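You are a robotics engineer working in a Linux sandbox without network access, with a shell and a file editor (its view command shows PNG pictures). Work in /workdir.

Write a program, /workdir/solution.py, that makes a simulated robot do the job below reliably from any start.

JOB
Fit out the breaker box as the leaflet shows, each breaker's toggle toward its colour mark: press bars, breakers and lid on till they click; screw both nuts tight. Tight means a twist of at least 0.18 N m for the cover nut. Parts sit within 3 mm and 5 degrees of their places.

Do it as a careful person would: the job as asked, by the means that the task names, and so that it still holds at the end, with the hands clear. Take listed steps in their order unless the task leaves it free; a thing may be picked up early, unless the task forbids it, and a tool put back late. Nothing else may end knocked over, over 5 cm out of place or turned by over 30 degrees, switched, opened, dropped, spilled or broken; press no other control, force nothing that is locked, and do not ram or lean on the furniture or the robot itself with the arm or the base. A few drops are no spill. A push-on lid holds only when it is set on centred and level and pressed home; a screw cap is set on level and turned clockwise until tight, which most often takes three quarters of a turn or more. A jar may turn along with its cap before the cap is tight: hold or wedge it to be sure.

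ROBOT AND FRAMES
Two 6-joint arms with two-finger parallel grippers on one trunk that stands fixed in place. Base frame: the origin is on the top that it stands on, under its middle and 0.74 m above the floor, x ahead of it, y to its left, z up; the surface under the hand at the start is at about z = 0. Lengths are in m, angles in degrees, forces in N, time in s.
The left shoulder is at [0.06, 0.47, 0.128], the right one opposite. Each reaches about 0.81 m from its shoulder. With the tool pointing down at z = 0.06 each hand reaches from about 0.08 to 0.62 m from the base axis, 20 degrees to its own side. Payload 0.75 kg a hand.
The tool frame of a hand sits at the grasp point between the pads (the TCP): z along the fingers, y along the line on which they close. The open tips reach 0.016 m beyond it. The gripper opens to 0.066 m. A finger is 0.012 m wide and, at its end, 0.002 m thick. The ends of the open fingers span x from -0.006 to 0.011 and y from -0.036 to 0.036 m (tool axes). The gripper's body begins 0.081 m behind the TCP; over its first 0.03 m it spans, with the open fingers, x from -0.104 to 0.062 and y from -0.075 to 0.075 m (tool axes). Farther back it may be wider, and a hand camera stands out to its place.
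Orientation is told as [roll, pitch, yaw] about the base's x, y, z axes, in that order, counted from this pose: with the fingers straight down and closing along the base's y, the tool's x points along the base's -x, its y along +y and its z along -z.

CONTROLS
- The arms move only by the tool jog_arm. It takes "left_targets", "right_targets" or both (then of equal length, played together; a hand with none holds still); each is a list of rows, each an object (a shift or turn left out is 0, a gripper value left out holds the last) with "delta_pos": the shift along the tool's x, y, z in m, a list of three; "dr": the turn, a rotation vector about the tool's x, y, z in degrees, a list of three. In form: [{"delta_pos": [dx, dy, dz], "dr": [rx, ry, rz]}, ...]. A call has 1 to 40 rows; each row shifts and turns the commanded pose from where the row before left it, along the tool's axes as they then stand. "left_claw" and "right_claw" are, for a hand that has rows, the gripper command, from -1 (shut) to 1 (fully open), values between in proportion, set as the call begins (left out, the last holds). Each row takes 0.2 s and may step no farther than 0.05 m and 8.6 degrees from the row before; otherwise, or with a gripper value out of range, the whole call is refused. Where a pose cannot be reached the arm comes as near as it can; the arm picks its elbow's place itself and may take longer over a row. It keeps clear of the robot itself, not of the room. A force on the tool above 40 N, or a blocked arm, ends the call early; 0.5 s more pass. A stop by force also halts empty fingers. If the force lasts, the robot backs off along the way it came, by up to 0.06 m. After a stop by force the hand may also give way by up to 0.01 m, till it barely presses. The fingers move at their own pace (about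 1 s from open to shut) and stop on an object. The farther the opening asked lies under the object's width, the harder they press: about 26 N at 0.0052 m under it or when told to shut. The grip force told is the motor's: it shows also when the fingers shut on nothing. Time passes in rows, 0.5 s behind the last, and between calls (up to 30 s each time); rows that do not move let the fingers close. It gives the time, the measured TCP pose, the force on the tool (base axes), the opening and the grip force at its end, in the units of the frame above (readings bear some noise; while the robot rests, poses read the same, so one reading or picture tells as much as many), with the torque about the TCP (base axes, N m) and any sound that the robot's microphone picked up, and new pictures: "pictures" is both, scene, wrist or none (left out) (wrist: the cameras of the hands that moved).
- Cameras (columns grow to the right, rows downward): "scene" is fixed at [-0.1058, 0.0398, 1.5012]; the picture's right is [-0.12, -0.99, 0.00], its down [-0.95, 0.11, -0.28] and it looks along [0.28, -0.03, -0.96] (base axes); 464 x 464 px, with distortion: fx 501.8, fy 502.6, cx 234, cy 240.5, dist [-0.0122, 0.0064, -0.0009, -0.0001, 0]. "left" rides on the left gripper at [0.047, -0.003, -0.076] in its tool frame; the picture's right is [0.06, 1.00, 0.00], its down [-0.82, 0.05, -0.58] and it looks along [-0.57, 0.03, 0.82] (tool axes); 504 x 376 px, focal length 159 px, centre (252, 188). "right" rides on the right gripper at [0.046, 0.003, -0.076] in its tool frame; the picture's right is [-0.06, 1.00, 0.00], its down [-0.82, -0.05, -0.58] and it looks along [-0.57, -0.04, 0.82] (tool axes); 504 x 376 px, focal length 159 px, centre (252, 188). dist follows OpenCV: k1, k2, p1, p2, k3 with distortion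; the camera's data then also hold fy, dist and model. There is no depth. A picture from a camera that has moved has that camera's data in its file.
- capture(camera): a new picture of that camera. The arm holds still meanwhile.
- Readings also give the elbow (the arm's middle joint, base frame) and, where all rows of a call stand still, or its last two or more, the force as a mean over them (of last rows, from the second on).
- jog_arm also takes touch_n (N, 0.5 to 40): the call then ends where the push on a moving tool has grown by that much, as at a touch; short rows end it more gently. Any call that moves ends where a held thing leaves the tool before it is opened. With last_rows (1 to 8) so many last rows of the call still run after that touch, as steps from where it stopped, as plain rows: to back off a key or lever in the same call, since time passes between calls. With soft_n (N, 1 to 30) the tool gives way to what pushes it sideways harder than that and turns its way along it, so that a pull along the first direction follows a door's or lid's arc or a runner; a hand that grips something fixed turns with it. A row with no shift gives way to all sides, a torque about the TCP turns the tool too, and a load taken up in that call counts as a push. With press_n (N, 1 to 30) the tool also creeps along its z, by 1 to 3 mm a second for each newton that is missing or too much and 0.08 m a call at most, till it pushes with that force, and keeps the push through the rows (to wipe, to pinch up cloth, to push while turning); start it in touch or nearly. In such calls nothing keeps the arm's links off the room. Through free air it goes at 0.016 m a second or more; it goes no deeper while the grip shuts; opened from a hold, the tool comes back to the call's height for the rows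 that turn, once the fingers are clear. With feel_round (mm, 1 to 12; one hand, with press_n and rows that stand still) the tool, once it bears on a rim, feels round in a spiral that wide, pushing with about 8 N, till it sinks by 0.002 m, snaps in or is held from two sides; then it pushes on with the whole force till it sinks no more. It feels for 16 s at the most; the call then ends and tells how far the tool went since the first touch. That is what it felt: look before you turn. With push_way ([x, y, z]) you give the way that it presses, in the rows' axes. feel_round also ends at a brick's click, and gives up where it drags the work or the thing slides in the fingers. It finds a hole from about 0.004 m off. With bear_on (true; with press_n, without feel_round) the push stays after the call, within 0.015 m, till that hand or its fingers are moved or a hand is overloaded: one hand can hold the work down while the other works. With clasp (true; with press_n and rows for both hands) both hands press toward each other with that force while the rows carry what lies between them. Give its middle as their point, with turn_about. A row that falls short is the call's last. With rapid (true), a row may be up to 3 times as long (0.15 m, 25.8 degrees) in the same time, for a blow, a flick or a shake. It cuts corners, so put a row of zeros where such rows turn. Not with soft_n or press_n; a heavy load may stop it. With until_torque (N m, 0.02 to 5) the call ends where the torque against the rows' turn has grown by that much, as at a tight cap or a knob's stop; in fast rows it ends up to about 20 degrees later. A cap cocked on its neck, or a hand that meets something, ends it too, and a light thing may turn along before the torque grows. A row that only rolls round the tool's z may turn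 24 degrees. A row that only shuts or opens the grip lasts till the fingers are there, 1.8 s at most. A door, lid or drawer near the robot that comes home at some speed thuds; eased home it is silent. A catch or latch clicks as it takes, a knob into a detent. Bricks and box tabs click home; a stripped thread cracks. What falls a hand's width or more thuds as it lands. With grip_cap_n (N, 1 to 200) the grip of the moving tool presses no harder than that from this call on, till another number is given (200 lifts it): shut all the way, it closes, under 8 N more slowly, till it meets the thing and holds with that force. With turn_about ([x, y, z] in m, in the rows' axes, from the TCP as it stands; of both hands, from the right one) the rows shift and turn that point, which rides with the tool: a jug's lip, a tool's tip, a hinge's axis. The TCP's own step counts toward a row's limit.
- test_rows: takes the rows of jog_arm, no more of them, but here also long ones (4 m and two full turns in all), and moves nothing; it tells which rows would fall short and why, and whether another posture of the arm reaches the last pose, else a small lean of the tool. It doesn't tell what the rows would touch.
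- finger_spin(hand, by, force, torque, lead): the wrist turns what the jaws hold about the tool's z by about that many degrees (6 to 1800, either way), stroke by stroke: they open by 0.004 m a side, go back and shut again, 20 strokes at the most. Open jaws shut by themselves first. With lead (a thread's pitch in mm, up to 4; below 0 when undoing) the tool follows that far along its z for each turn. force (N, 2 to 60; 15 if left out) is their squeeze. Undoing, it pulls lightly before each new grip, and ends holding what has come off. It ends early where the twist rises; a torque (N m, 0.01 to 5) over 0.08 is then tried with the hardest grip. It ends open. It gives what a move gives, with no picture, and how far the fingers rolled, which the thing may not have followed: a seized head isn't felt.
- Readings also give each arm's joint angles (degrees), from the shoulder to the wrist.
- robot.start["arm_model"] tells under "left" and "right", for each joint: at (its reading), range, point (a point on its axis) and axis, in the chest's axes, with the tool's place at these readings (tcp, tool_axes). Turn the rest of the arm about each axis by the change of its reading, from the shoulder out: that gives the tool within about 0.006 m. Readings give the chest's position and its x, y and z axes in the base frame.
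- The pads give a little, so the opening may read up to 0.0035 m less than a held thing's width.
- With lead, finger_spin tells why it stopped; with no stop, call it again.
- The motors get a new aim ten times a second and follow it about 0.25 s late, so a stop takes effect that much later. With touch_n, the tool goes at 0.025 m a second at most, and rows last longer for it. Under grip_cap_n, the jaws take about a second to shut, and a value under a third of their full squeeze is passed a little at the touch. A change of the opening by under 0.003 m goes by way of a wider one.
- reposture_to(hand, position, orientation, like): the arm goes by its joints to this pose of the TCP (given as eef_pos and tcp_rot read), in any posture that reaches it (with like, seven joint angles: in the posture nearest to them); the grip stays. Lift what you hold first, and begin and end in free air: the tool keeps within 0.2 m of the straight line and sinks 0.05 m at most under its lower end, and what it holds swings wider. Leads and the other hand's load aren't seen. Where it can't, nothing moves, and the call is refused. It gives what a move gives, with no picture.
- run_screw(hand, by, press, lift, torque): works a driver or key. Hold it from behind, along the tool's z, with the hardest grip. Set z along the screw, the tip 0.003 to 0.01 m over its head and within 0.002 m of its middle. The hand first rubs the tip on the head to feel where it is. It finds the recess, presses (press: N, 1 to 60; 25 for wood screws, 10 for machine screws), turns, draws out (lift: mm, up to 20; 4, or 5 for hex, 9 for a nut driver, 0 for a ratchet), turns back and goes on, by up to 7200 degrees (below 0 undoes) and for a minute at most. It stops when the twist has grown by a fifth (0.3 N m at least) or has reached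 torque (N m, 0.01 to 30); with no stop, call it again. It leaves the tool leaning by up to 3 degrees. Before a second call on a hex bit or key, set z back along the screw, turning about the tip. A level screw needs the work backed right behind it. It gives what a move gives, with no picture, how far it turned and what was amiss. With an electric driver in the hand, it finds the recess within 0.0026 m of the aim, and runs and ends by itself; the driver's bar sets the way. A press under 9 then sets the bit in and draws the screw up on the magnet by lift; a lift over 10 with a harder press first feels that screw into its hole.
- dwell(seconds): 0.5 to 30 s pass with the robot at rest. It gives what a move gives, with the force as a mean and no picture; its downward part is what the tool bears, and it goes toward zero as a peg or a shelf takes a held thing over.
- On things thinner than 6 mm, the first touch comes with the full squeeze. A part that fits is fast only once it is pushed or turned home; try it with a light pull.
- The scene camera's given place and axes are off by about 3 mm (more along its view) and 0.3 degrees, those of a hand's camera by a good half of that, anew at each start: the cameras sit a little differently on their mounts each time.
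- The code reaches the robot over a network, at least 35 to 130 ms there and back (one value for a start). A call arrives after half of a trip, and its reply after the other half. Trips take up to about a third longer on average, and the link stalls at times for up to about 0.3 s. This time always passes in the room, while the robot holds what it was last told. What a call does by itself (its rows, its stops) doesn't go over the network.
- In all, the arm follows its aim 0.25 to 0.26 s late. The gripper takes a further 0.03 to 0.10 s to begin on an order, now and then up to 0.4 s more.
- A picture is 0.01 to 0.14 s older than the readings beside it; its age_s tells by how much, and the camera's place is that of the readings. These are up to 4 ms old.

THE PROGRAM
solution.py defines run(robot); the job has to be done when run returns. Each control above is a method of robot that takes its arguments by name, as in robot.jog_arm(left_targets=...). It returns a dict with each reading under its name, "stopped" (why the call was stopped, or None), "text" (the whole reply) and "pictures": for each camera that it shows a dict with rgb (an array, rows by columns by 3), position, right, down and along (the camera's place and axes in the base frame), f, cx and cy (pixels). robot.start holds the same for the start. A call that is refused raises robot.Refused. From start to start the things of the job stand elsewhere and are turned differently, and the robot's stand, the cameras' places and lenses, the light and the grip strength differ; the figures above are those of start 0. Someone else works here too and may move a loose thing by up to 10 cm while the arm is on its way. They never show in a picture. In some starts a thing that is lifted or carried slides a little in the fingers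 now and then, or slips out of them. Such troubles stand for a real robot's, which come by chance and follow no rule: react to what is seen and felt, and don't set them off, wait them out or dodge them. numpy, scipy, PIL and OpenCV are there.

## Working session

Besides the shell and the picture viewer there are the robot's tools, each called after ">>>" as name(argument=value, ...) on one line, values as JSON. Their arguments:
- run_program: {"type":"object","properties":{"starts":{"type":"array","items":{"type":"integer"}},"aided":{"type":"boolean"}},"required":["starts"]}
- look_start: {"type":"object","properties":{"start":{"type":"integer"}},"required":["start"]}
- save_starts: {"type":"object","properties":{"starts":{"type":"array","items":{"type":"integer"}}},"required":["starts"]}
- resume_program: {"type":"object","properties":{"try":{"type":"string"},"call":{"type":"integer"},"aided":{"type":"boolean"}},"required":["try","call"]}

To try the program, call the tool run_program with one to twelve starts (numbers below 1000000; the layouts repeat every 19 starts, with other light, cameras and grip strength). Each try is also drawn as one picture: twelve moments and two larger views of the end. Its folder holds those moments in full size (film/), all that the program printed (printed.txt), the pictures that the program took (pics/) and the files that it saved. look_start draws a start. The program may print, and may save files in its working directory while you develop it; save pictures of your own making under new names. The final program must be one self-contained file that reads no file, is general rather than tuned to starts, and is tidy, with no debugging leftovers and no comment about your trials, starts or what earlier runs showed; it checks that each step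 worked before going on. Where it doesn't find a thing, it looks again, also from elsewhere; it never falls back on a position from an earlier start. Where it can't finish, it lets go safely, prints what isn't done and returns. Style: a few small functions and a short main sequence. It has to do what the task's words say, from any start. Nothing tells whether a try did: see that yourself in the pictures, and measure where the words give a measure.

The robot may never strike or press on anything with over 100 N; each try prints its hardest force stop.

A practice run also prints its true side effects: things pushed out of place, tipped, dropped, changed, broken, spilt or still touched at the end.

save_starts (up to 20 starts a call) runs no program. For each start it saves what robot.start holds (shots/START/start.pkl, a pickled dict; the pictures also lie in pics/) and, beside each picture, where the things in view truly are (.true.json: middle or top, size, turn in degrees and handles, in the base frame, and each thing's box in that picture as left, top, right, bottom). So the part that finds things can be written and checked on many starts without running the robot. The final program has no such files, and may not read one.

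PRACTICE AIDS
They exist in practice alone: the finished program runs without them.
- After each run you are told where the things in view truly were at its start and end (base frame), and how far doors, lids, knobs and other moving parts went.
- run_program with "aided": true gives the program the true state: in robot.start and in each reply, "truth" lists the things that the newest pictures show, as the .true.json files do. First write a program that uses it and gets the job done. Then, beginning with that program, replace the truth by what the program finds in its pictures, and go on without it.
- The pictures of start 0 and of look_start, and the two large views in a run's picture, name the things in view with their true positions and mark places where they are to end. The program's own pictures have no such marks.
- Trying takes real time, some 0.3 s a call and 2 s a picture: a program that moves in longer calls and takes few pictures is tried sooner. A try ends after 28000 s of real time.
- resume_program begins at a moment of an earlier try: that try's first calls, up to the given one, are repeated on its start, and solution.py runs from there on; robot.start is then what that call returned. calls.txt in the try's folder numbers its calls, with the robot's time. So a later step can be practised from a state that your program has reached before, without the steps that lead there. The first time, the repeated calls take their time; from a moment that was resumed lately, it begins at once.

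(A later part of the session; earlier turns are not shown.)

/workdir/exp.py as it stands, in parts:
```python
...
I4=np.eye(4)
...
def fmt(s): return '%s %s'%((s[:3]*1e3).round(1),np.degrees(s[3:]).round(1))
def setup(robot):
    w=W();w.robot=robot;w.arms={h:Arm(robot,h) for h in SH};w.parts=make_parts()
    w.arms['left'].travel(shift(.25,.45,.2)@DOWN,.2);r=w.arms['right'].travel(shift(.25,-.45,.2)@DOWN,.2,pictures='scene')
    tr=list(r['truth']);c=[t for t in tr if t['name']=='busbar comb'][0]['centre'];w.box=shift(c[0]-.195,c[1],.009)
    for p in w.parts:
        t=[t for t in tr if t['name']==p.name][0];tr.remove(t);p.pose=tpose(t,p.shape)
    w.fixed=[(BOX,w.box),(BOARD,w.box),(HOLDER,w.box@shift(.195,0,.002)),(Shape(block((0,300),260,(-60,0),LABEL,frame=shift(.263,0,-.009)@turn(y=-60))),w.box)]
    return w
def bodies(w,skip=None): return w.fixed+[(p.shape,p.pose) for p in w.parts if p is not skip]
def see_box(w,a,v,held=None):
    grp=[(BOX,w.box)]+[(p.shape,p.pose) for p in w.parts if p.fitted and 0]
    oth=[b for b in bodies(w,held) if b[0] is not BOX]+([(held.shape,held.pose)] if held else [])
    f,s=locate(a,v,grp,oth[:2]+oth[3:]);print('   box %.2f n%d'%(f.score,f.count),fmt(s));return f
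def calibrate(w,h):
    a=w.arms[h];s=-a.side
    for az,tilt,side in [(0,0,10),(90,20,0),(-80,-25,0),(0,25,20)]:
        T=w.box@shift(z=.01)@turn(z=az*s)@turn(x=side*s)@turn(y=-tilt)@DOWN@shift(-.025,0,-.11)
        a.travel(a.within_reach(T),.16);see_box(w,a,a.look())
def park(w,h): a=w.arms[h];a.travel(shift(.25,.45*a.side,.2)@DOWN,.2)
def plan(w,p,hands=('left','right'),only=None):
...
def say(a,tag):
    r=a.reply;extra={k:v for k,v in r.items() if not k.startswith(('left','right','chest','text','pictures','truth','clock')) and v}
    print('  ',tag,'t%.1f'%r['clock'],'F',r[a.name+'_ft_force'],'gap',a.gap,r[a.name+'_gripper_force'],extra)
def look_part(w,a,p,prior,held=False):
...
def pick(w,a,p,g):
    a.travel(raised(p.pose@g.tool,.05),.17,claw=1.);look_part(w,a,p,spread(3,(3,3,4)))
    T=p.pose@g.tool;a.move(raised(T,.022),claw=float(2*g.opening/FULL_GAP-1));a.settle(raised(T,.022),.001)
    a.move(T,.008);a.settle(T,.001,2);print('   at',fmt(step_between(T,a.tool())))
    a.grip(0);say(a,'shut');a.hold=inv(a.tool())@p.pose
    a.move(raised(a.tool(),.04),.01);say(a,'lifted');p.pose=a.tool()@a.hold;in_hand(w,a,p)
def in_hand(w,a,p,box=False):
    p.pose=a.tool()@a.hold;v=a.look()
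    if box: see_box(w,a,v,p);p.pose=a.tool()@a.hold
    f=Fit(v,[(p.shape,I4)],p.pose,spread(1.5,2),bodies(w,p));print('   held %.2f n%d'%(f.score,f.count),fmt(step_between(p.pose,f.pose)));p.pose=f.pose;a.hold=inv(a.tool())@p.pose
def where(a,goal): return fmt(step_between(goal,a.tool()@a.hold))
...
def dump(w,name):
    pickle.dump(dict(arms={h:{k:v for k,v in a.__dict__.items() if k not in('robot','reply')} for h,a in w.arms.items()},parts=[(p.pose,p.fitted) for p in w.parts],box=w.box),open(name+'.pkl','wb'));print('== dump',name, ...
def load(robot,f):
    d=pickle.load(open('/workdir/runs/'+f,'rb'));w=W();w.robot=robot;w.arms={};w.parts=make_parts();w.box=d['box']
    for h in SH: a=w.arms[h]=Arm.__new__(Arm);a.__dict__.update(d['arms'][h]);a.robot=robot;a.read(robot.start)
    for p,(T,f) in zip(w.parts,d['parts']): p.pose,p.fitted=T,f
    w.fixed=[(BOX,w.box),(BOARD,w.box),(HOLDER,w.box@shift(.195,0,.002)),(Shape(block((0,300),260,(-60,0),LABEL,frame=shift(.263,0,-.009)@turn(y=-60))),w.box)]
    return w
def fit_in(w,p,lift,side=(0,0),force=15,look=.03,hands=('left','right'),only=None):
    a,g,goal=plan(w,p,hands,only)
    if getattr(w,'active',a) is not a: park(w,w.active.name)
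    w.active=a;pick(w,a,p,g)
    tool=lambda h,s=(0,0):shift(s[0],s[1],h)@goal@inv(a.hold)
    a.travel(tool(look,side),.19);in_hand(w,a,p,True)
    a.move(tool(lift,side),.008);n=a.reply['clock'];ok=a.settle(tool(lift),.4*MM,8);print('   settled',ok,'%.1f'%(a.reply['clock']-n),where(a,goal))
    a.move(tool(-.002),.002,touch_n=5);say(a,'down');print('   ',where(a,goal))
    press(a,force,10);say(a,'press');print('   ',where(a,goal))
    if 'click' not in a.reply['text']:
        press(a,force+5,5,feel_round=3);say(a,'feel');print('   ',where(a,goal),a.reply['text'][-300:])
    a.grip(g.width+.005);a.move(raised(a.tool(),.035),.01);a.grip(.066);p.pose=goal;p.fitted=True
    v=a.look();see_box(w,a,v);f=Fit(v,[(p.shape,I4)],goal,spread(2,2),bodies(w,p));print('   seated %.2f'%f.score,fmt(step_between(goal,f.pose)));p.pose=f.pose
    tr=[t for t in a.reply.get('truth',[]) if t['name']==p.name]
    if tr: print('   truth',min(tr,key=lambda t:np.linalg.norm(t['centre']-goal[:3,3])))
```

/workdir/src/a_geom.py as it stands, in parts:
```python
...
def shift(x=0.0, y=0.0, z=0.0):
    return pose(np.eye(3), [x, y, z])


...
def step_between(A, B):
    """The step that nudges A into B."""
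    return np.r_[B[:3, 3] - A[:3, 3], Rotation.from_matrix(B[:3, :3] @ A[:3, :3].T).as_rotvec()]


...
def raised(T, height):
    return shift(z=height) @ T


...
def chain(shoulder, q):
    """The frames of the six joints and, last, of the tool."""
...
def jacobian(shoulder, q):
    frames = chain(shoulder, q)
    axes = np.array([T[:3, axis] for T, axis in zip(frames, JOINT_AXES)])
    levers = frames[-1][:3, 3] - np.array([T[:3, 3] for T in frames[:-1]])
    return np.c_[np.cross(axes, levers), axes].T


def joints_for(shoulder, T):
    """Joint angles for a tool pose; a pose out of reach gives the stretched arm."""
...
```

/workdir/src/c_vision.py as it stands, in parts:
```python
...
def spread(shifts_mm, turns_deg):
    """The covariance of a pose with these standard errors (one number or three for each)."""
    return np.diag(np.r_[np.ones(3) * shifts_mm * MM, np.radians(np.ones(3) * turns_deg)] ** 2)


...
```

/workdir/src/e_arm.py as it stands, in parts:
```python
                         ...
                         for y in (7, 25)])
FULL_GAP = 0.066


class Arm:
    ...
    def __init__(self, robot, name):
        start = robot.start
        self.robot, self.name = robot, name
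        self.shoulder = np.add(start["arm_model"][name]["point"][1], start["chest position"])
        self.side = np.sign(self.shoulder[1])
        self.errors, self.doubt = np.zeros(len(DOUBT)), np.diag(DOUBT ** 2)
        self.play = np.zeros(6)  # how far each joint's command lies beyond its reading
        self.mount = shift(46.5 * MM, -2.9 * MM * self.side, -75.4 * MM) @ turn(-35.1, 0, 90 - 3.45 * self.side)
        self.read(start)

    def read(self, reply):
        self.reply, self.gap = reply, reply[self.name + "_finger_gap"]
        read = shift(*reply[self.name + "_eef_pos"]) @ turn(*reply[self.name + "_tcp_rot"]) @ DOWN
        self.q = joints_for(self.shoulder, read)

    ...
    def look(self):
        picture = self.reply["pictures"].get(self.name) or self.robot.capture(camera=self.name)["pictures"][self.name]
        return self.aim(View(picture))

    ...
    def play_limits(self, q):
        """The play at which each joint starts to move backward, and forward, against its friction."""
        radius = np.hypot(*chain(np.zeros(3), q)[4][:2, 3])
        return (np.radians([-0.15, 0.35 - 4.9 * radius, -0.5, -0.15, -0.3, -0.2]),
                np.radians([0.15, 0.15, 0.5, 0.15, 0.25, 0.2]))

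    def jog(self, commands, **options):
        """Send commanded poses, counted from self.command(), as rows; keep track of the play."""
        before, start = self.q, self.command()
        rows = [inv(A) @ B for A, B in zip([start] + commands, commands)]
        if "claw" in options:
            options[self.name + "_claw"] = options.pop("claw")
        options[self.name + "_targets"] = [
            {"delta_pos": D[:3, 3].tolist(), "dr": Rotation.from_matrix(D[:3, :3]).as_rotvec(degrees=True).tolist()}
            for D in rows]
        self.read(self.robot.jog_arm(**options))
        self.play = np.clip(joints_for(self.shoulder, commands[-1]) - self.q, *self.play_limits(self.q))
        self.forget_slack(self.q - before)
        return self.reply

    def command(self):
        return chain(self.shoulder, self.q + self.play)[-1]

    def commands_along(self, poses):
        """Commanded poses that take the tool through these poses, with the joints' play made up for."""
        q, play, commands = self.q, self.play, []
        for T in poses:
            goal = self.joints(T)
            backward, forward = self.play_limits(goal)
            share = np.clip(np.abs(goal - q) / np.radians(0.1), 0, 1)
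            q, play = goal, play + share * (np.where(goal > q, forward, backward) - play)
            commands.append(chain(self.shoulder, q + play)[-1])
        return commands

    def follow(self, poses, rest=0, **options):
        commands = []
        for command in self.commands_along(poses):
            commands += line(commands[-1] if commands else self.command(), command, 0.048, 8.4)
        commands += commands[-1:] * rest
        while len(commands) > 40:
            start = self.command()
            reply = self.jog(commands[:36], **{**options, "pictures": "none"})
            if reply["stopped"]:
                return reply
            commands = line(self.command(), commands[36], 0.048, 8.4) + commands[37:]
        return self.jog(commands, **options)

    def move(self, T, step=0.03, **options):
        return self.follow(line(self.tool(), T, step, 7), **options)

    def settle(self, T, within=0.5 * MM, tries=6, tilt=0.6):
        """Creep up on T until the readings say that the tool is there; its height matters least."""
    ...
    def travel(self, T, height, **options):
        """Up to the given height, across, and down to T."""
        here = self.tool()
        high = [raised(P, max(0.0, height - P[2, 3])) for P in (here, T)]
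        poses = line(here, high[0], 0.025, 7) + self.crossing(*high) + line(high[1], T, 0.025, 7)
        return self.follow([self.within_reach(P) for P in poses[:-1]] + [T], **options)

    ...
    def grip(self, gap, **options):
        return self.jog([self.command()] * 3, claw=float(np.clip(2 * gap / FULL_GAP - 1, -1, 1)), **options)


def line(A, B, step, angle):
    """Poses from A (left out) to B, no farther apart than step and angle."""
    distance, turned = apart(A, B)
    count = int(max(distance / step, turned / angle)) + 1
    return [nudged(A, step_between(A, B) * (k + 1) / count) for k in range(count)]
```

```bash
cd /workdir; cat dv.py dv2.py; cat t14.py; ls runs | tail -20; ls pics v | head -50; cat shots/0/pics/*scene*.true.json | head -c 3000
```

```text
import pickle,json,time,glob
for f in ['a_geom','b_solid','c_vision','d_shapes']: exec(open(f'/workdir/src/{f}.py').read())
exec(open('/workdir/models_dev.py').read())
from PIL import Image
np.set_printoptions(suppress=True,linewidth=200,precision=2)
SH={'left':np.array([.06,.47,.128]),'right':np.array([.06,-.47,.128])}
def reading(r,h): return shift(*r[h+'_eef_pos'])@turn(*r[h+'_tcp_rot'])@DOWN
def darkmask(v):
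    m=(cv2.blur(v.rgb.max(2),(3,3))<70).astype(np.uint8);m=cv2.morphologyEx(m,cv2.MORPH_OPEN,np.ones((5,5)))
    n,l=cv2.connectedComponents(m);keep=[k for k in set(l[-1]) if k>0]
    v.hidden=cv2.dilate(np.isin(l,keep).astype(np.float32),np.ones((7,7)));return v
def overlay(v,bodies,others=(),S=3,crop=None,rot=True,dots=True):
    im=cv2.resize(v.rgb,None,fx=S,fy=S,interpolation=cv2.INTER_CUBIC).clip(0,255).astype(np.uint8)
    f=edge_matches(v,list(bodies),list(others),2,1.,2.)
    if f is not None:
        uv=v.project(f[0])[0]
        for (a,b),c in zip((uv+.5)*S,f[2][:,f[2].shape[1]//2]):
            if dots: im[int(b)-1:int(b)+1,int(a)-1:int(a)+1]=(0,255,0) if c>.4 else (255,0,255)
        if crop=='auto': crop=(*np.maximum(uv.min(0)-12,0).astype(int),*(uv.max(0)+12).astype(int))
    if crop and crop!='auto': im=im[crop[1]*S:crop[3]*S,crop[0]*S:crop[2]*S]
    return im[::-1,::-1] if rot else im
def render(v,bodies):
    uv=np.stack(np.meshgrid(np.arange(v.size[0]),np.arange(v.size[1])),-1).astype(float)
    return cast(v,bodies,uv)[0].clip(0,255).astype(np.uint8)
def sheet(ims,out='v/a.png',W=1800):
    x=y=h=0;pos=[]
    for m in ims:
        if x+m.shape[1]>W and x:x=0;y+=h+4;h=0
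        pos.append((x,y));x+=m.shape[1]+4;h=max(h,m.shape[0])
    S=Image.new('RGB',(max(p[0]+m.shape[1] for p,m in zip(pos,ims)),y+h))
    for p,m in zip(pos,ims):S.paste(Image.fromarray(np.ascontiguousarray(m)),p)
    S.save(out)
def relocate(v,T_fit,T_true): v.pose=T_true@inv(T_fit)@v.pose
def calib(mk,P,items,free,iters=4,reach=(4,3,2,2,2,2),sd=3.,pose_prior=spread(20,10),verbose=True):
    """items: list of [view, pose, others]; mk(P)->Shape"""
    P=dict(P)
    for it in range(iters):
        S=mk(P);E=S.edges;dE=[(mk({**P,k:P[k]+.01}).edges-E)/.01 for k in free];n=len(free)
        H=np.eye(n)/sd**2;g=np.zeros(n);parts=[];sc=[]
        for item in items:
            v,T,oth=item[:3];f=edge_matches(v,[(S,T)],list(oth),reach[it],1.,2.)
            if f is None: parts.append(None);continue
            pts,nr,cur=f;loc=place(inv(T),pts);d=E[:,1]-E[:,0]
            t=np.clip(((loc[:,None]-E[None,:,0])*d).sum(2)/(d*d).sum(1),0,1)
            k=np.linalg.norm(E[None,:,0]+t[...,None]*d-loc[:,None],axis=2).argmin(1);t=t[np.arange(len(k)),k][:,None]
            J=pixel_rates(v,pts,nr,T[:3,3]);A=np.array([(((D[k,0]*(1-t)+D[k,1]*t)@T[:3,:3].T)*J[:,:3]).sum(1) for D in dE]).T
            pk,h=peaks_near(cur,np.zeros(len(k)),reach[it]*1.2);w=h**2*np.exp(-.5*(pk/reach[it]/1.2)**2)/10
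            pp=item[3] if len(item)>3 else pose_prior
            Hp=np.linalg.inv((J.T*w)@J+np.linalg.inv(pp));C=(J.T*w)@A;b=J.T@(w*pk)
            H+=(A.T*w)@A-C.T@Hp@C;g+=A.T@(w*pk)-C.T@Hp@b;parts.append((Hp,C,b));sc.append(cur[:,cur.shape[1]//2].mean())
        x=np.linalg.solve(H,g)
        for k,dx in zip(free,x):P[k]+=dx
        for item,p in zip(items,parts):
            if p:item[1]=nudged(item[1],p[0]@(p[2]-p[1]@x))
    if verbose:print('score',np.array(sc));print(', '.join('%s=%.2f(%.2f)'%(k,P[k],s) for k,s in zip(free,np.sqrt(np.diag(np.linalg.inv(H))))))
    return P
def asview(d):
    v=View.__new__(View);v.__dict__.update(d);return v
exec(open('/workdir/dv.py').read().replace("'d_shapes']","'d_shapes','e_arm','f_plan']").replace("exec(open('/workdir/models_dev.py').read())","exec(open('/workdir/models_dev.py').read())"))
def locate(arm,view,bodies,others=()):
    G=shift(*arm.tool()[:3,3]);rates=arm.sight_rates(G);prior=rates@arm.doubt@rates.T
    wide=np.sqrt(np.trace(prior[3:,3:]))>np.radians(1.2)
    f=Fit(view,[(s,inv(G)@T) for s,T in bodies],G,prior,others,passes=((28,3.),(12,2.),(5,1.),(2,1.)) if wide else ((5,1.),(2,1.)))
    s=step_between(G,f.pose)
    if f.score>.3: arm.learn(rates,s,f.cov);arm.aim(view)
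    return f,s
exec(open('exp.py').read())
for i in range(19):
    seen={}
    for c in ['scene','left','right']:
        for t in json.load(open(f'shots/{i}/pics/000_{c}.true.json'))['things']: seen[(t['name'],tuple(t['centre']))]=t
    tr=list(seen.values());s=pickle.load(open(f'shots/{i}/start.pkl','rb'))
    class R:
        start=s
    w=W();w.arms={h:Arm(R,h) for h in SH};w.parts=make_parts();c=[t for t in tr if t['name']=='busbar comb'][0]['centre'];w.box=shift(c[0]-.195,c[1],.009)
    for p in w.parts:
        t=[t for t in tr if t['name']==p.name]
        if not t: p.pose=shift(9,9,0);continue
        t=t[0];tr.remove(t);p.pose=tpose(t,p.shape)
    w.fixed=[(BOX,w.box),(BOARD,w.box),(HOLDER,w.box@shift(.195,0,.002)),(Shape(block((0,300),260,(-60,0),LABEL,frame=shift(.263,0,-.009)@turn(y=-60))),w.box)]
    print('---',i);t0=time.time()
    for k,p in enumerate(w.parts):
        if k not in(4,5,6,7,8):
            try: plan(w,p)
            except IndexError: print(p.name,'NONE')
        p.pose=w.box@p.seat
    print(time.time()-t0)
002_start17
003_start11
004_start0
005_start0
006_start0
007_start0
008_start2
009_start2
010_start0
011_start0
011_start1
011_start2
011_start3
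pics:

v:
a.png
b.png
plan.txt
{"time_s": 0.0, "things": [{"name": "busbar comb", "centre": [0.46, -0.025, 0.024], "size": [0.162, 0.006, 0.025], "yaw": -90.0, "tilt": 0, "foot_top_z": [0.011, 0.036], "box": [209, 197, 261, 205]}, {"name": "breaker box cover", "centre": [0.341, 0.36, 0.045], "size": [0.29, 0.17, 0.072], "yaw": -10.0, "tilt": 0, "foot_top_z": [0.009, 0.082], "box": [75, 200, 148, 301]}, {"name": "earth terminal bar", "centre": [0.416, -0.047, 0.021], "size": [0.056, 0.012, 0.024], "yaw": -117.0, "tilt": 0, "foot_top_z": [0.009, 0.033], "box": [235, 209, 252, 219]}, {"name": "neutral terminal bar", "centre": [0.405, 0.057, 0.021], "size": [0.056, 0.012, 0.024], "yaw": 18.0, "tilt": 0, "foot_top_z": [0.009, 0.033], "box": [205, 212, 216, 230]}, {"name": "main breaker block", "centre": [0.459, -0.467, 0.043], "size": [0.036, 0.09, 0.074], "yaw": -11.0, "tilt": 8, "foot_top_z": [0.0, 0.086], "box": [356, 177, 371, 191]}, {"name": "twenty amp breaker", "centre": [0.395, -0.24, 0.046], "size": [0.018, 0.09, 0.074], "yaw": -90.0, "tilt": 0, "foot_top_z": [0.009, 0.083], "box": [300, 196, 312, 229]}, {"name": "ten amp breaker", "centre": [0.25, -0.36, 0.046], "size": [0.018, 0.09, 0.074], "yaw": -90.0, "tilt": 0, "foot_top_z": [0.009, 0.083], "box": [346, 236, 360, 269]}, {"name": "sixteen amp breaker", "centre": [0.25, -0.24, 0.046], "size": [0.018, 0.09, 0.074], "yaw": -90.0, "tilt": 0, "foot_top_z": [0.009, 0.083], "box": [307, 240, 320, 273]}, {"name": "sixteen amp breaker", "centre": [0.395, -0.36, 0.046], "size": [0.018, 0.09, 0.074], "yaw": -90.0, "tilt": 0, "foot_top_z": [0.009, 0.083], "box": [337, 192, 351, 225]}, {"name": "twenty amp breaker", "centre": [0.25, -0.42, 0.046], "size": [0.018, 0.09, 0.074], "yaw": -90.0, "tilt": 0, "foot_top_z": [0.009, 0.083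], "box": [365, 234, 380, 267]}, {"name": "ten amp breaker", "centre": [0.395, -0.3, 0.046], "size": [0.018, 0.09, 0.074], "yaw": -90.0, "tilt": 0, "foot_top_z": [0.009, 0.083], "box": [319, 194, 331, 226]}, {"name": "sixteen amp breaker", "centre": [0.25, -0.3, 0.046], "size": [0.018, 0.09, 0.074], "yaw": -90.0, "tilt": 0, "foot_top_z": [0.009, 0.083], "box": [326, 239, 340, 272]}, {"name": "cover nut", "centre": [0.485, -0.225, 0.019], "size": [0.026, 0.026, 0.02], "yaw": -66.0, "tilt": 0, "foot_top_z": [0.009, 0.029], "box": [292, 183, 300, 192]}, {"name": "cover nut", "centre": [0.169, -0.26, 0.019], "size": [0.026, 0.026, 0.02], "yaw": 153.0, "tilt": 0, "foot_top_z": [0.009, 0.029], "box": [320, 279, 329, 288]}, {"name": "window lid", "centre": [0.384, 0.186, 0.021], "size": [0.178, 0.059, 0.023], "yaw": -9.0, "tilt": 0, "foot_top_z": [0.009, 0.032], "box": [158, 205, 182, 262]}, {"name": "breaker box back", "centre": [0.265, -0.025, 0.052], "size": [0.29, 0.17, 0.086], "yaw": -90.0, "tilt": 0, "foot_top_z": [0.009, 0.095], "box": [192, 230, 294, 295]}]}
```

View /workdir/start0/pics/000_scene.png

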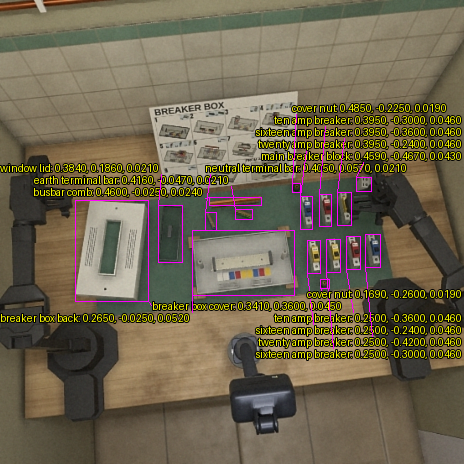

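```bash
cd /workdir; cat > t15.py <<'E'
exec(open('dv2.py').read())
X=[];Y=[];Q=[]
for s in range(4):
    log=pickle.load(open(f'runs/011_start{s}/log.pkl','rb'))
    st=pickle.load(open(f'shots/{s}/start.pkl','rb'))
    sh=np.add(st["arm_model"]['right']["point"][1], st["chest position"])
    for k,d,cmd,q,F,M in log:
        e=joints_for(sh,cmd)-q; tau=jacobian(sh,q).T@np.r_[F,M]
        X.append(np.degrees(e));Y.append(tau);Q.append(q)
        if s==0: print(k,d,np.degrees(e).round(2),tau.round(2),np.round(F,1))
X=np.array(X);Y=np.array(Y)
for j in range(6):
    A=np.c_[X[:,j],np.ones(len(X))];c=np.linalg.lstsq(A,Y[:,j],rcond=None)[0];print(j,c,'Nm/deg','K=%.1f Nm/rad'%(np.degrees(c[0])),'res',np.std(A@c-Y[:,j]).round(3))
E
python t15.py
```

```text
0 (0, 0, -3) [ 0.12  0.04  0.47  0.18 -0.04 -0.11] [-0.28 -1.6  -1.59 -0.13 -0.3   0.03] [1.9 1.6 3.6]
0 (0, 0, -3) [ 0.11 -0.06  0.51  0.15 -0.12 -0.11] [-0.02 -1.43 -1.17  0.   -0.05  0.02] [0.8 1.1 3.5]
0 (0, 0, -3) [ 0.12 -0.12  0.51  0.15 -0.07 -0.01] [ 0.03 -1.6  -1.44 -0.03 -0.19 -0.  ] [1.1 1.6 3.7]
0 (0, 0, -3) [ 0.08 -0.16  0.51  0.09  0.06 -0.02] [ 0.21 -1.3  -1.24  0.06 -0.18  0.01] [0.7 1.8 3. ]
0 (0, 0, -3) [ 0.08 -0.1   0.55  0.09 -0.05 -0.02] [-0.45 -1.15 -1.11 -0.2  -0.18 -0.04] [1.9 0.7 2.6]
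0 (0, 0, -3) [ 0.05 -0.13  0.49  0.16 -0.04 -0.08] [ 0.31 -0.95 -1.14  0.14 -0.26  0.04] [0.7 2.3 2.1]
0 (0, 0, -3) [ 0.08  0.18  0.58  0.09 -0.35 -0.01] [-0.01 -4.42 -2.45 -0.06  0.31 -0.01] [-0.1 -0.2 10.7]
0 (0, 0, -3) [ 0.06  0.47  0.75  0.11 -0.67 -0.04] [-0.02 -7.62 -4.1  -0.07  0.61  0.01] [-0.5 -0.7 18.5]
0 (0, 0, -3) [ 0.1   0.86  0.79  0.06 -0.89  0.02] [ 0.43 -8.26 -4.17  0.12  0.85  0.04] [-2.  -0.9 20.3]
0 (0, 0, -3) [ 0.07  1.26  0.78  0.18 -1.08 -0.07] [-0.37 -9.7  -4.31 -0.19  1.36  0.05] [-2.  -3.9 24.2]
0 (0, 0, -3) [ 0.08  1.61  0.85  0.11 -1.42 -0.02] [ -0.   -11.74  -4.81  -0.04   1.91   0.06] [-4.1 -5.3 29.6]
0 (0, 0, -3) [ 0.07  1.98  0.89  0.13 -1.69 -0.04] [ -0.03 -13.66  -4.87  -0.04   2.74   0.08] [-6.2 -8.2 35.1]
0 (0, 0, 3) [ 0.09  1.72  0.66  0.07 -1.12 -0.09] [  0.05 -12.78  -5.23  -0.07   2.06   0.06] [-4.6 -5.8 32.2]
0 (0, 0, 3) [ 0.07  1.46  0.47  0.16 -0.6  -0.17] [-0.51 -9.38 -3.02 -0.21  2.01  0.09] [-4.2 -7.3 24.1]
0 (0, 0, 3) [ 0.07  1.17  0.3   0.16 -0.14 -0.17] [ 0.04 -7.09 -2.    0.04  1.56  0.06] [-4.7 -6.  18. ]
0 (0, 0, 3) [ 0.1   0.84  0.18  0.07  0.24 -0.09] [ 0.27 -5.44 -2.27  0.13  0.63  0.05] [-2.6 -2.3 13.1]
0 (0, 0, 3) [ 0.09  0.53  0.06  0.12  0.45 -0.12] [-0.22 -2.44 -0.49 -0.08  0.51  0.02] [-1.8 -3.2  5.9]
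0 (0, 0, 3) [ 0.06  0.14  0.03  0.18  0.3  -0.19] [-0.03 -0.87  1.39  0.03  1.18  0.05] [-4.1 -5.5  3.1]
0 (0, 0, 3) [ 0.06 -0.14 -0.15  0.18  0.25 -0.18] [ 0.08  0.26  1.45  0.01  0.78 -0.02] [-2.9 -3.7  0.1]
0 (0, 0, 3) [ 0.08 -0.46 -0.25  0.1   0.25 -0.13] [-0.15  0.48  1.58 -0.05  0.78 -0.01] [-2.5 -4.  -0.4]
0 (0, 0, 3) [ 0.08 -0.76 -0.12  0.12  0.07 -0.14] [0.1  0.9  2.58 0.05 1.26 0.01] [-4.6 -5.8 -0.9]
0 (0, 0, 3) [ 0.04 -0.96 -0.17  0.17  0.1  -0.1 ] [-0.41  1.37  2.44 -0.16  1.04  0.01] [-2.7 -5.2 -2.1]
0 (3, 0, 0) [-0.04 -0.71 -0.11  0.13  0.01 -0.16] [0.17 1.23 2.51 0.1  1.11 0.03] [-4.2 -4.9 -1.8]
0 (3, 0, 0) [ 0.03 -0.43 -0.29  0.11  0.26 -0.08] [0.06 1.03 2.52 0.01 1.2  0.02] [-4.3 -5.4 -1.3]
0 (-3, 0, 0) [ 0.28 -0.74  0.26  0.11  0.04  0.27] [ 0.4   0.04  0.29  0.14  0.15 -0.02] [-1.3 -0.3  0. ]
0 (-3, 0, 0) [ 0.35 -1.    0.63  0.11 -0.08  0.44] [-0.19 -0.81 -2.   -0.15 -0.95 -0.04] [3.7 4.1 1. ]
0 (-3, 0, 0) [ 0.33 -1.35  0.78  0.13 -0.24  0.41] [-0.2  -0.22 -1.43 -0.11 -0.81 -0.02] [ 3.2  3.5 -0.2]
0 (0, 3, 0) [ 0.19 -0.86  0.03  0.12  0.02  0.27] [ 0.05  0.41  0.92  0.01  0.44 -0.01] [-1.5 -1.9 -0.5]
0 (0, 3, 0) [ 0.16 -0.47 -0.2   0.17  0.14  0.22] [-0.26  0.88  2.95 -0.13  1.58  0.  ] [-4.6 -7.4 -0.5]
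0 (0, -3, 0) [-0.08 -0.89  0.5   0.16 -0.14 -0.01] [ 0.43 -0.14 -0.89  0.13 -0.5  -0.04] [ 1.   2.9 -0.1]
0 (0, -3, 0) [-0.07 -1.28  0.66  0.11 -0.2  -0.19] [ 0.21 -0.24 -1.93  0.05 -1.14 -0.  ] [ 3.4  5.5 -0.5]
0 (0, -3, 0) [-0.14 -1.7   0.68  0.14 -0.16 -0.27] [ 0.08 -0.59 -2.52  0.06 -1.42  0.05] [ 4.3  6.4 -0.1]
1 (0, 0, -3) [-0.06 -0.12  0.46  0.09  0.11 -0.12] [ 0.32 -1.34 -1.41  0.21 -0.39  0.01] [0.7 2.5 2.4]
1 (0, 0, -3) [-0.06 -0.12  0.45  0.09  0.11 -0.12] [-0.45 -1.88 -1.88  0.05 -0.59 -0.02] [2.2 2.2 3.3]
1 (0, 0, -3) [-0.07 -0.17  0.51  0.09  0.12 -0.12] [-0.17 -1.76 -1.47  0.06 -0.37 -0.02] [1.1 1.3 3.2]
1 (0, 0, -3) [-0.06 -0.03  0.5   0.14 -0.01 -0.18] [-0.36 -2.12 -1.94  0.06 -0.58 -0.05] [1.9 1.9 3.7]
1 (0, 0, -3) [-0.06  0.    0.53  0.2  -0.04 -0.33] [-0.1  -1.53 -1.56  0.15 -0.49  0.02] [1.4 2.2 2.6]
1 (0, 0, -3) [-0.06  0.13  0.33 -0.08  0.14 -0.02] [ 0.1  -3.07 -1.65  0.19 -0.06  0.01] [-0.4 -0.5  6.1]
1 (0, 0, -3) [-0.06  0.34  0.43 -0.12  0.16 -0.14] [-0.5  -5.02 -2.73  0.15 -0.23 -0.03] [ 0.4 -1.5  9.8]
1 (0, 0, -3) [-0.05  0.62  0.52 -0.15 -0.02 -0.29] [-0.79 -7.71 -4.16  0.26 -0.37 -0.01] [ 0.5 -2.4 15. ]
1 (0, 0, -3) [-0.01  0.99  0.49 -0.26 -0.21 -0.25] [-0.79 -9.24 -4.58  0.37 -0.15  0.03] [-0.4 -4.1 18.3]
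1 (0, 0, -3) [ 0.01  1.23  0.58 -0.36 -0.25 -0.23] [ 0.05 -9.73 -4.4   0.56  0.16  0.06] [-2.6 -4.9 19.5]
1 (0, 0, -3) [-0.01  1.51  0.7  -0.19 -0.47 -0.47] [-0.2  -8.79 -3.12  0.39  0.66  0.06] [-3.5 -7.6 18.2]
1 (0, 0, -3) [-0.05  1.81  0.71 -0.2  -0.43 -0.48] [ -0.87 -11.    -4.33   0.36   0.43   0.03] [-2.7 -8.8 22.3]
1 (0, 0, 3) [-0.06  1.58  0.44 -0.4   0.18 -0.23] [-0.08 -8.95 -3.44  0.47  0.38  0.05] [-3.5 -7.  18. ]
1 (0, 0, 3) [-0.07  1.24  0.43 -0.48  0.42 -0.01] [-0.07 -6.9  -2.46  0.39  0.28  0.09] [-3.3 -6.2 13.7]
1 (0, 0, 3) [-0.06  0.94  0.31 -0.65  0.8   0.22] [ 0.11 -5.43 -2.38  0.4  -0.12  0.08] [-2.2 -3.3 10.3]
1 (0, 0, 3) [-0.05  0.65  0.25 -0.67  0.92  0.33] [ 0.06 -4.72 -2.23  0.37 -0.25  0.04] [-1.6 -2.5  8.7]
1 (0, 0, 3) [-0.02  0.39  0.16 -0.71  0.89  0.46] [ 0.26 -3.39 -1.93  0.37 -0.42  0.05] [-1.  -0.5  5.9]
1 (0, 0, 3) [-0.01  0.12  0.09 -0.72  1.    0.56] [ 0.16 -2.96 -2.34  0.32 -0.82 -0.01] [0.4 1.6 4.6]
1 (0, 0, 3) [-0.02 -0.15  0.05 -0.52  0.93  0.29] [-0.2  -1.78 -0.89  0.05 -0.25 -0.03] [-0.3 -1.2  3. ]
1 (0, 0, 3) [-0.01 -0.43 -0.03 -0.71  0.94  0.43] [ 0.12 -1.57 -1.15  0.21 -0.41  0.02] [-0.1  0.5  2.4]
1 (0, 0, 3) [-0.02 -0.65 -0.17 -0.58  1.03  0.3 ] [-0.03 -1.93 -2.17  0.24 -0.99 -0.01] [1.6 3.1 2.5]
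1 (0, 0, 3) [-0.   -0.93 -0.18 -0.48  0.73  0.31] [ 0.26 -0.22  0.34  0.08  0.18  0.02] [-1.5 -1.6  0.4]
1 (3, 0, 0) [-0.26 -0.62 -0.49 -0.31  0.57  0.04] [ 0.31  1.45  2.83 -0.17  1.38  0.03] [-4.1 -6.4 -1.5]
1 (3, 0, 0) [-0.14 -0.38 -0.53 -0.31  0.48 -0.07] [ 0.43  0.78  2.66 -0.16  1.45 -0.01] [-4.8 -7.2 -0.2]
1 (-3, 0, 0) [ 0.08 -0.68  0.01 -0.21  0.25  0.  ] [-0.25 -0.74 -0.45 -0.04  0.01 -0.03] [ 0.6 -0.1  1.6]
1 (-3, 0, 0) [ 0.15 -0.92  0.21 -0.35  0.35  0.35] [-0.65 -0.61 -1.64  0.01 -0.84 -0.01] [3.5 3.8 0.5]
1 (-3, 0, 0) [ 0.1  -1.23  0.43 -0.27  0.1   0.28] [-0.51 -1.62 -2.77  0.17 -1.27  0.02] [4.1 5.8 2. ]
1 (0, 3, 0) [ 0.16 -0.8  -0.27 -0.34  0.37  0.34] [-0.21  1.11  1.98 -0.26  0.92 -0.01] [-2.  -4.7 -1.2]
1 (0, 3, 0) [-0.01 -0.37 -0.49 -0.18  0.5   0.03] [ 0.14  0.95  2.7  -0.2   1.43  0.01] [-4.1 -7.3 -0.5]
1 (0, -3, 0) [-0.2  -0.83  0.35  0.02  0.19 -0.37] [ 0.1  -0.85 -0.33  0.06  0.05 -0.01] [-0.5 -0.6  1.7]
1 (0, -3, 0) [-0.21 -1.25  0.68  0.05  0.04 -0.29] [ 0.24 -0.72 -1.87  0.2  -0.92 -0.03] [2.3 5.2 0.5]
1 (0, -3, 0) [-0.28 -1.57  0.89 -0.43  0.27 -0.06] [ 0.37 -1.91 -3.86  0.44 -1.8  -0.03] [4.4 9.7 1.9]
0 [-1.67 -0.03] Nm/deg K=-95.6 Nm/rad res 0.462
1 [-3.83 -2.96] Nm/deg K=-219.6 Nm/rad res 2.502
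2 [-4.7  -1.34] Nm/deg K=-269.5 Nm/rad res 1.582
3 [-0.51  0.11] Nm/deg K=-29.2 Nm/rad res 0.195
4 [-0.36  0.25] Nm/deg K=-20.9 Nm/rad res 1.073
5 [-0.03  0.01] Nm/deg K=-1.5 Nm/rad res 0.034
```

```bash
cd /workdir; cat > t15.py <<'E'
exec(open('dv2.py').read())
X=[];Y=[]
for s in range(4):
    log=pickle.load(open(f'runs/011_start{s}/log.pkl','rb'))
    st=pickle.load(open(f'shots/{s}/start.pkl','rb'))
    sh=np.add(st["arm_model"]['right']["point"][1], st["chest position"])
    for K in (0,1):
        L=[l for l in log if l[0]==K][:12]
        e0=np.mean([joints_for(sh,l[2])-l[3] for l in L[1:4]],0);F0=np.mean([l[4] for l in L[1:4]],0)
        for k,d,cmd,q,F,M in L[4:]:
            e=joints_for(sh,cmd)-q-e0; tau=-jacobian(sh,q).T@np.r_[F-F0,0,0,0]
            if F[2]-F0[2]>4:
                X.append(np.degrees(e));Y.append(tau)
                if s in(1,2): print(s,k,np.degrees(e).round(2),tau.round(2),np.round(F-F0,1),np.round(M,2))
X=np.array(X);Y=np.array(Y)
for j in range(6):
    A=Y[:,j:j+1];c=np.linalg.lstsq(A,X[:,j],rcond=None)[0];print(j,c,'deg/Nm','K=%.1f Nm/rad'%(np.degrees(1/c[0])),'res',np.std(A@c-X[:,j]).round(3))
E
python t15.py
```

```text
1 0 [ 0.02  0.25  0.24  0.02 -0.33  0.  ] [-0.08  5.08  3.34 -0.02  0.21 -0.  ] [ 0.6  0.8 11.5] [-0.21  0.17 -0.03]
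1 0 [ 0.05  0.63  0.25 -0.06 -0.5   0.08] [-0.37  6.83  3.65 -0.14 -0.29 -0.  ] [-1.7 -0.5 16.1] [-0.26  0.25  0.02]
1 0 [ 0.01  0.99  0.24  0.01 -0.5   0.1 ] [-0.    7.64  3.82  0.01 -0.49 -0.  ] [-1.9 -1.9 18.2] [-0.24  0.27  0.07]
1 0 [ 0.05  1.4   0.2  -0.07 -0.66  0.18] [ 0.13  8.93  3.66  0.06 -1.12 -0.  ] [-4.  -4.4 21.9] [-0.26  0.28  0.06]
1 0 [-0.    1.71  0.33  0.01 -1.03  0.09] [-0.62 11.99  4.24 -0.23 -1.95 -0.  ] [-8.3 -6.2 29.9] [-0.35  0.35  0.03]
1 0 [-0.    2.02  0.49  0.01 -1.49  0.09] [-0.06 12.87  4.4  -0.01 -2.19 -0.  ] [-8.3 -8.  32.2] [-0.4   0.47  0.02]
1 1 [ 0.07  0.44  0.18 -0.33 -0.11  0.09] [ 0.39  4.1   2.48 -0.28  0.38  0.  ] [ 0.4 -0.7  7.8] [-0.29  0.22  0.09]
1 1 [ 0.07  0.72  0.27 -0.3  -0.22 -0.12] [ 0.5   5.79  3.22 -0.37  0.35  0.  ] [-0.1 -1.8 11.2] [-0.33  0.22  0.1 ]
1 1 [ 0.1   1.05  0.18 -0.57 -0.1   0.12] [-0.14  6.88  3.36 -0.56  0.05  0.  ] [-2.2 -2.7 13.6] [-0.34  0.28  0.07]
1 1 [ 0.1   1.33  0.32 -0.39 -0.48 -0.12] [ 0.22  8.52  3.9  -0.57 -0.06 -0.  ] [-2.7 -4.6 17. ] [-0.37  0.27  0.12]
1 1 [ 0.11  1.58  0.44 -0.4  -0.45 -0.3 ] [ 0.18  8.67  4.08 -0.61  0.02 -0.  ] [-2.6 -4.3 17.2] [-0.33  0.29  0.12]
1 1 [ 0.14  1.9   0.49 -0.4  -0.6  -0.21] [-0.21  9.36  4.17 -0.72 -0.17  0.  ] [-3.9 -4.9 18.7] [-0.4   0.28  0.07]
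1 1 [ 0.14  2.21  0.54 -0.36 -0.69 -0.25] [ 0.23 10.34  4.22 -0.64 -0.36 -0.  ] [-4.5 -7.2 20.9] [-0.37  0.32  0.09]
1 1 [ 0.13  2.53  0.55 -0.5  -0.74 -0.25] [ 0.24 12.43  5.66 -0.85 -0.06  0.  ] [-4.2 -6.8 24.7] [-0.48  0.31  0.1 ]
2 0 [-0.02 -0.05  0.09  0.05 -0.05 -0.04] [-0.32  2.87  1.96 -0.1   0.3  -0.  ] [0.4 1.6 5.4] [-0.2   0.13 -0.02]
2 0 [ 0.02  0.21  0.21 -0.02 -0.35  0.02] [ 0.11  5.37  3.6   0.07  0.5  -0.  ] [ 1.7  1.9 10.1] [-0.25  0.16 -0.02]
2 0 [ 0.01  0.52  0.33  0.02 -0.49  0.11] [ 0.07  6.78  3.97  0.06  0.17 -0.  ] [ 0.6  0.6 13.2] [-0.27  0.18 -0.01]
2 0 [ 0.04  0.77  0.47 -0.04 -0.8   0.16] [ 0.3   8.23  4.17  0.14 -0.3   0.  ] [-0.5 -1.6 16.5] [-0.28  0.26  0.01]
2 0 [ 0.04  1.09  0.5  -0.02 -1.01  0.16] [ 0.07  9.17  4.23  0.06 -0.66 -0.  ] [-2.  -2.8 18.7] [-0.4   0.26 -0.02]
2 0 [ 0.03  1.42  0.5  -0.01 -1.21  0.14] [-0.28  9.94  3.9  -0.07 -1.25  0.  ] [-4.4 -4.8 20.8] [-0.37  0.31  0.03]
2 0 [ 0.02  1.88  0.27  0.04 -1.16  0.11] [-0.09 11.78  5.11  0.01 -1.09 -0.  ] [-3.7 -4.5 24.3] [-0.38  0.34 -0.02]
2 1 [ 0.09  0.3   0.34 -0.3  -0.39  0.04] [ 0.25  3.61  2.11 -0.21  0.39  0.  ] [ 0.3 -0.2  5.9] [-0.34  0.13  0.08]
2 1 [ 0.1   0.56  0.4  -0.28 -0.59 -0.12] [ 0.68  6.39  3.79 -0.31  0.74 -0.  ] [ 1.  -0.4 10.4] [-0.46  0.21  0.04]
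2 1 [ 0.11  0.74  0.6  -0.35 -0.67 -0.17] [ 0.56  7.56  4.04 -0.39  0.5  -0.  ] [-0.2 -2.1 12.6] [-0.52  0.21  0.07]
2 1 [ 0.11  0.99  0.64 -0.36 -0.74 -0.23] [-0.2   7.75  4.04 -0.59  0.39 -0.  ] [-1.5 -1.9 13. ] [-0.52  0.21  0.04]
2 1 [ 0.12  1.23  0.77 -0.36 -0.88 -0.31] [ 0.27  7.74  3.56 -0.43  0.03 -0.  ] [-2.  -4.3 13.3] [-0.42  0.21  0.04]
2 1 [ 0.12  1.58  0.64 -0.39 -0.87 -0.34] [ 0.74  9.65  4.84 -0.47  0.4  -0.  ] [-1.  -4.1 16.3] [-0.53  0.24  0.08]
2 1 [ 0.12  1.76  0.79 -0.38 -0.96 -0.25] [-0.09  8.27  2.99 -0.48 -0.64 -0.  ] [-4.6 -7.7 14.8] [-0.5   0.22  0.05]
2 1 [ 0.13  1.99  0.9  -0.43 -0.97 -0.38] [ 0.05  9.05  3.07 -0.47 -0.84  0.  ] [-5.3 -9.4 16.3] [-0.5   0.22  0.07]
0 [0.1] deg/Nm K=559.2 Nm/rad res 0.052
1 [0.15] deg/Nm K=380.2 Nm/rad res 0.356
2 [0.09] deg/Nm K=620.3 Nm/rad res 0.185
3 [0.76] deg/Nm K=75.4 Nm/rad res 0.089
4 [0.59] deg/Nm K=97.3 Nm/rad res 0.322
5 [9.7e+13] deg/Nm K=0.0 Nm/rad res 0.151
```

```bash
cd /workdir; python - <<'E'
import re
s=open('src/e_arm.py').read()
s=s.replace('''FULL_GAP = 0.066
''','''FULL_GAP = 0.066
GIVE = np.radians([0.1, 0.2, 0.1, 0.6, 0.6, 0.6])  # how far each joint yields to 1 N m
''')
s=s.replace('''        self.play = np.zeros(6)  # how far each joint's command lies beyond its reading
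''','''        self.play = np.zeros(6)  # how far each joint's command lies beyond its reading in free air
        self.strain = np.zeros(6)  # and how much farther while the tool pushes
''')
s=s.replace('''    def jog(self, commands, **options):''','''    def jog(self, commands, touching=False, **options):''')
s=s.replace('''        self.play = np.clip(joints_for(self.shoulder, commands[-1]) - self.q, *self.play_limits(self.q))
''','''        beyond = joints_for(self.shoulder, commands[-1]) - self.q
        self.play = np.clip(beyond, *self.play_limits(self.q))
        self.strain = (beyond - self.play) * (touching and not self.reply["stopped"])
''')
s=s.replace('''        return chain(self.shoulder, self.q + self.play)[-1]

    def commands_along(self, poses):
        """Commanded poses that take the tool through these poses, with the joints' play made up for."""
        q, play, commands = self.q, self.play, []
        for T in poses:
''','''        return chain(self.shoulder, self.q + self.play + self.strain)[-1]

    def commands_along(self, poses, pushes):
        """Commanded poses that take the tool through these poses while it pushes down with these forces."""
        q, play, commands = self.q, self.play, []
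        for T, push in zip(poses, pushes):
''')
s=s.replace('''            commands.append(chain(self.shoulder, q + play)[-1])
''','''            commands.append(chain(self.shoulder, q + play - push * GIVE * jacobian(self.shoulder, q)[2])[-1])
''')
s=s.replace('''    def follow(self, poses, rest=0, **options):
        commands = []
        for command in self.commands_along(poses):
''','''    def follow(self, poses, rest=0, pushes=0.0, **options):
        commands = []
        for command in self.commands_along(poses, np.ones(len(poses)) * pushes):
''')
open('src/e_arm.py','w').write(s)
E
cat > exp2.py <<'E'
exec(open('/workdir/exp.py').read())
import traceback
def heard(a): return a.reply.get('heard') or ''
def off(a,goal): return step_between(goal,a.tool()@a.hold)
def Fz(a): return np.round(a.reply[a.name+'_ft_force'],0)
def snap(a,tag):
    v=a.look();pickle.dump(dict(view=v.__dict__,tool=a.tool(),hold=getattr(a,'hold',None)),open(f'v_{tag}.pkl','wb'));return v
def insert(w,a,p,goal,rim,forces,tag):
    tool=lambda h,s=(0,0):shift(s[0],s[1],h)@goal@inv(a.hold)
    for k,s in enumerate(MM*.8*np.array([(0,0),(0,0),(1,0),(-1,0),(0,1),(0,-1),(1,1),(-1,-1),(1,-1),(-1,1),(2,0),(-2,0),(0,2),(0,-2)])):
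        a.move(tool(rim+.002,s),.004);ok=a.settle(tool(rim+.002,s),.4*MM,5);b=off(a,goal)
        way=line(tool(rim+.002,s),tool(rim-.003,s),.0015,5)
        a.follow(way,1,touching=True);e=off(a,goal)
        print('    peck',k,int(ok),fmt(b),'->',fmt(e),Fz(a),heard(a),a.reply['stopped'] or '')
        if e[2]<rim-.0015: break
        if k<2:
            snap(a,f'{tag}_rim{k}')
            a.move(tool(rim+.004,s),.004);in_hand(w,a,p,True)
    else: return False
    here=shift(*e[:2],0)
    a.follow(line(a.tool(),here@tool(-.001),.003,5),1,touching=True);print('    down',fmt(off(a,goal)),Fz(a),heard(a))
    for f in forces:
        if heard(a): break
        e=off(a,goal);T=shift(*e[:2],0)@tool(0)
        a.follow([T]*3,2,pushes=np.array([.6,.8,1])*f,touching=True);print('    push',f,fmt(off(a,goal)),Fz(a),heard(a),a.reply['stopped'] or '')
    return True
def relax(a):
    T=a.tool();a.jog([chain(a.shoulder,a.q+a.play*.5)[-1]]*2)
def spin_nut(w,a,p,goal):
    for k in range(4):
        r=w.robot.finger_spin(hand=a.name,by=720,force=15,torque=.25,lead=1.0);a.read(r);print('    spin',where(a,goal),r['text'][:260].replace('\n',' | '),{k:v for k,v in r.items() if not k.startswith(('left','right','chest','text','pictures','truth','clock')) and v})
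        if r['stopped']: break
def fit_in(w,p,rim,over=0.,side=(0,0),forces=(10,15,20,25,30,35),only=None,tag=''):
    a,g,goal=plan(w,p,only=only)
    if getattr(w,'active',a) is not a: park(w,w.active.name)
    w.active=a;pick(w,a,p,g)
    tool=lambda h,s=(0,0):shift(s[0],s[1],h)@goal@inv(a.hold)
    a.travel(tool(max(over,rim)+.012,side),.2);in_hand(w,a,p,True)
    if over:
        a.settle(tool(over+.006,side),.001,3);a.move(tool(rim+.005,side if over>.05 and tag!='9' else (0,0)) if tag!='9' else tool(.03,side),.008)
        if tag=='9': a.settle(tool(.028),.4*MM,5);a.move(tool(rim+.005),.004)
    else: a.move(tool(rim+.005),.004)
    in_hand(w,a,p,True);snap(a,tag+'_hover')
    ok=insert(w,a,p,goal,rim,forces,tag);snap(a,tag+'_in');relax(a)
    if p.name=='cover nut': spin_nut(w,a,p,goal)
    a.grip(g.width+.005);a.move(raised(a.tool(),.035),.01);a.grip(.066);p.pose=goal;p.fitted=True
    v=snap(a,tag+'_left');see_box(w,a,v);f=Fit(v,[(p.shape,I4)],goal,spread(2,2),bodies(w,p));print('   seated %.2f'%f.score,fmt(step_between(goal,f.pose)))
    tr=[t for t in a.reply.get('truth',[]) if t['name']==p.name]
    if tr: t=min(tr,key=lambda t:np.linalg.norm(t['centre']-goal[:3,3]));print('   truth',np.round((t['centre']-goal[:3,3])*1e3)[:2],t['foot_top_z'],t['yaw'],t['tilt'],'OK' if ok else 'FAILED')
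def do(w,k):
    p=w.parts[k]
    if k<2: fit_in(w,p,.005,tag=str(k))
    elif k==2: fit_in(w,p,.0046,.022,(0,-.003),tag=str(k))
    elif k<10: fit_in(w,p,.0046,.066,(0,-.003),tag=str(k))
    elif k==10: fit_in(w,p,.0101,.02,tag=str(k),forces=(10,15,20,25))
    elif k==11: fit_in(w,p,.0184,.073,tag=str(k),forces=(8,))
    elif k<14: fit_in(w,p,.0154,tag=str(k),forces=(5,),only=lambda g:abs(g.lean)<=0)
    else: fit_in(w,p,.0072,tag=str(k))
    dump(w,f'p{k}')
E
cat > solution.py <<'E'
exec(open('/workdir/exp2.py').read())
def run(robot):
    w=setup(robot)
    calibrate(w,'left');park(w,'left');calibrate(w,'right');w.active=w.arms['right'];dump(w,'cal')
    for k in range(5):
        try: do(w,k)
        except Exception: traceback.print_exc();break
    for _ in range(30): print('.')
E
```

```text
(no output)
```

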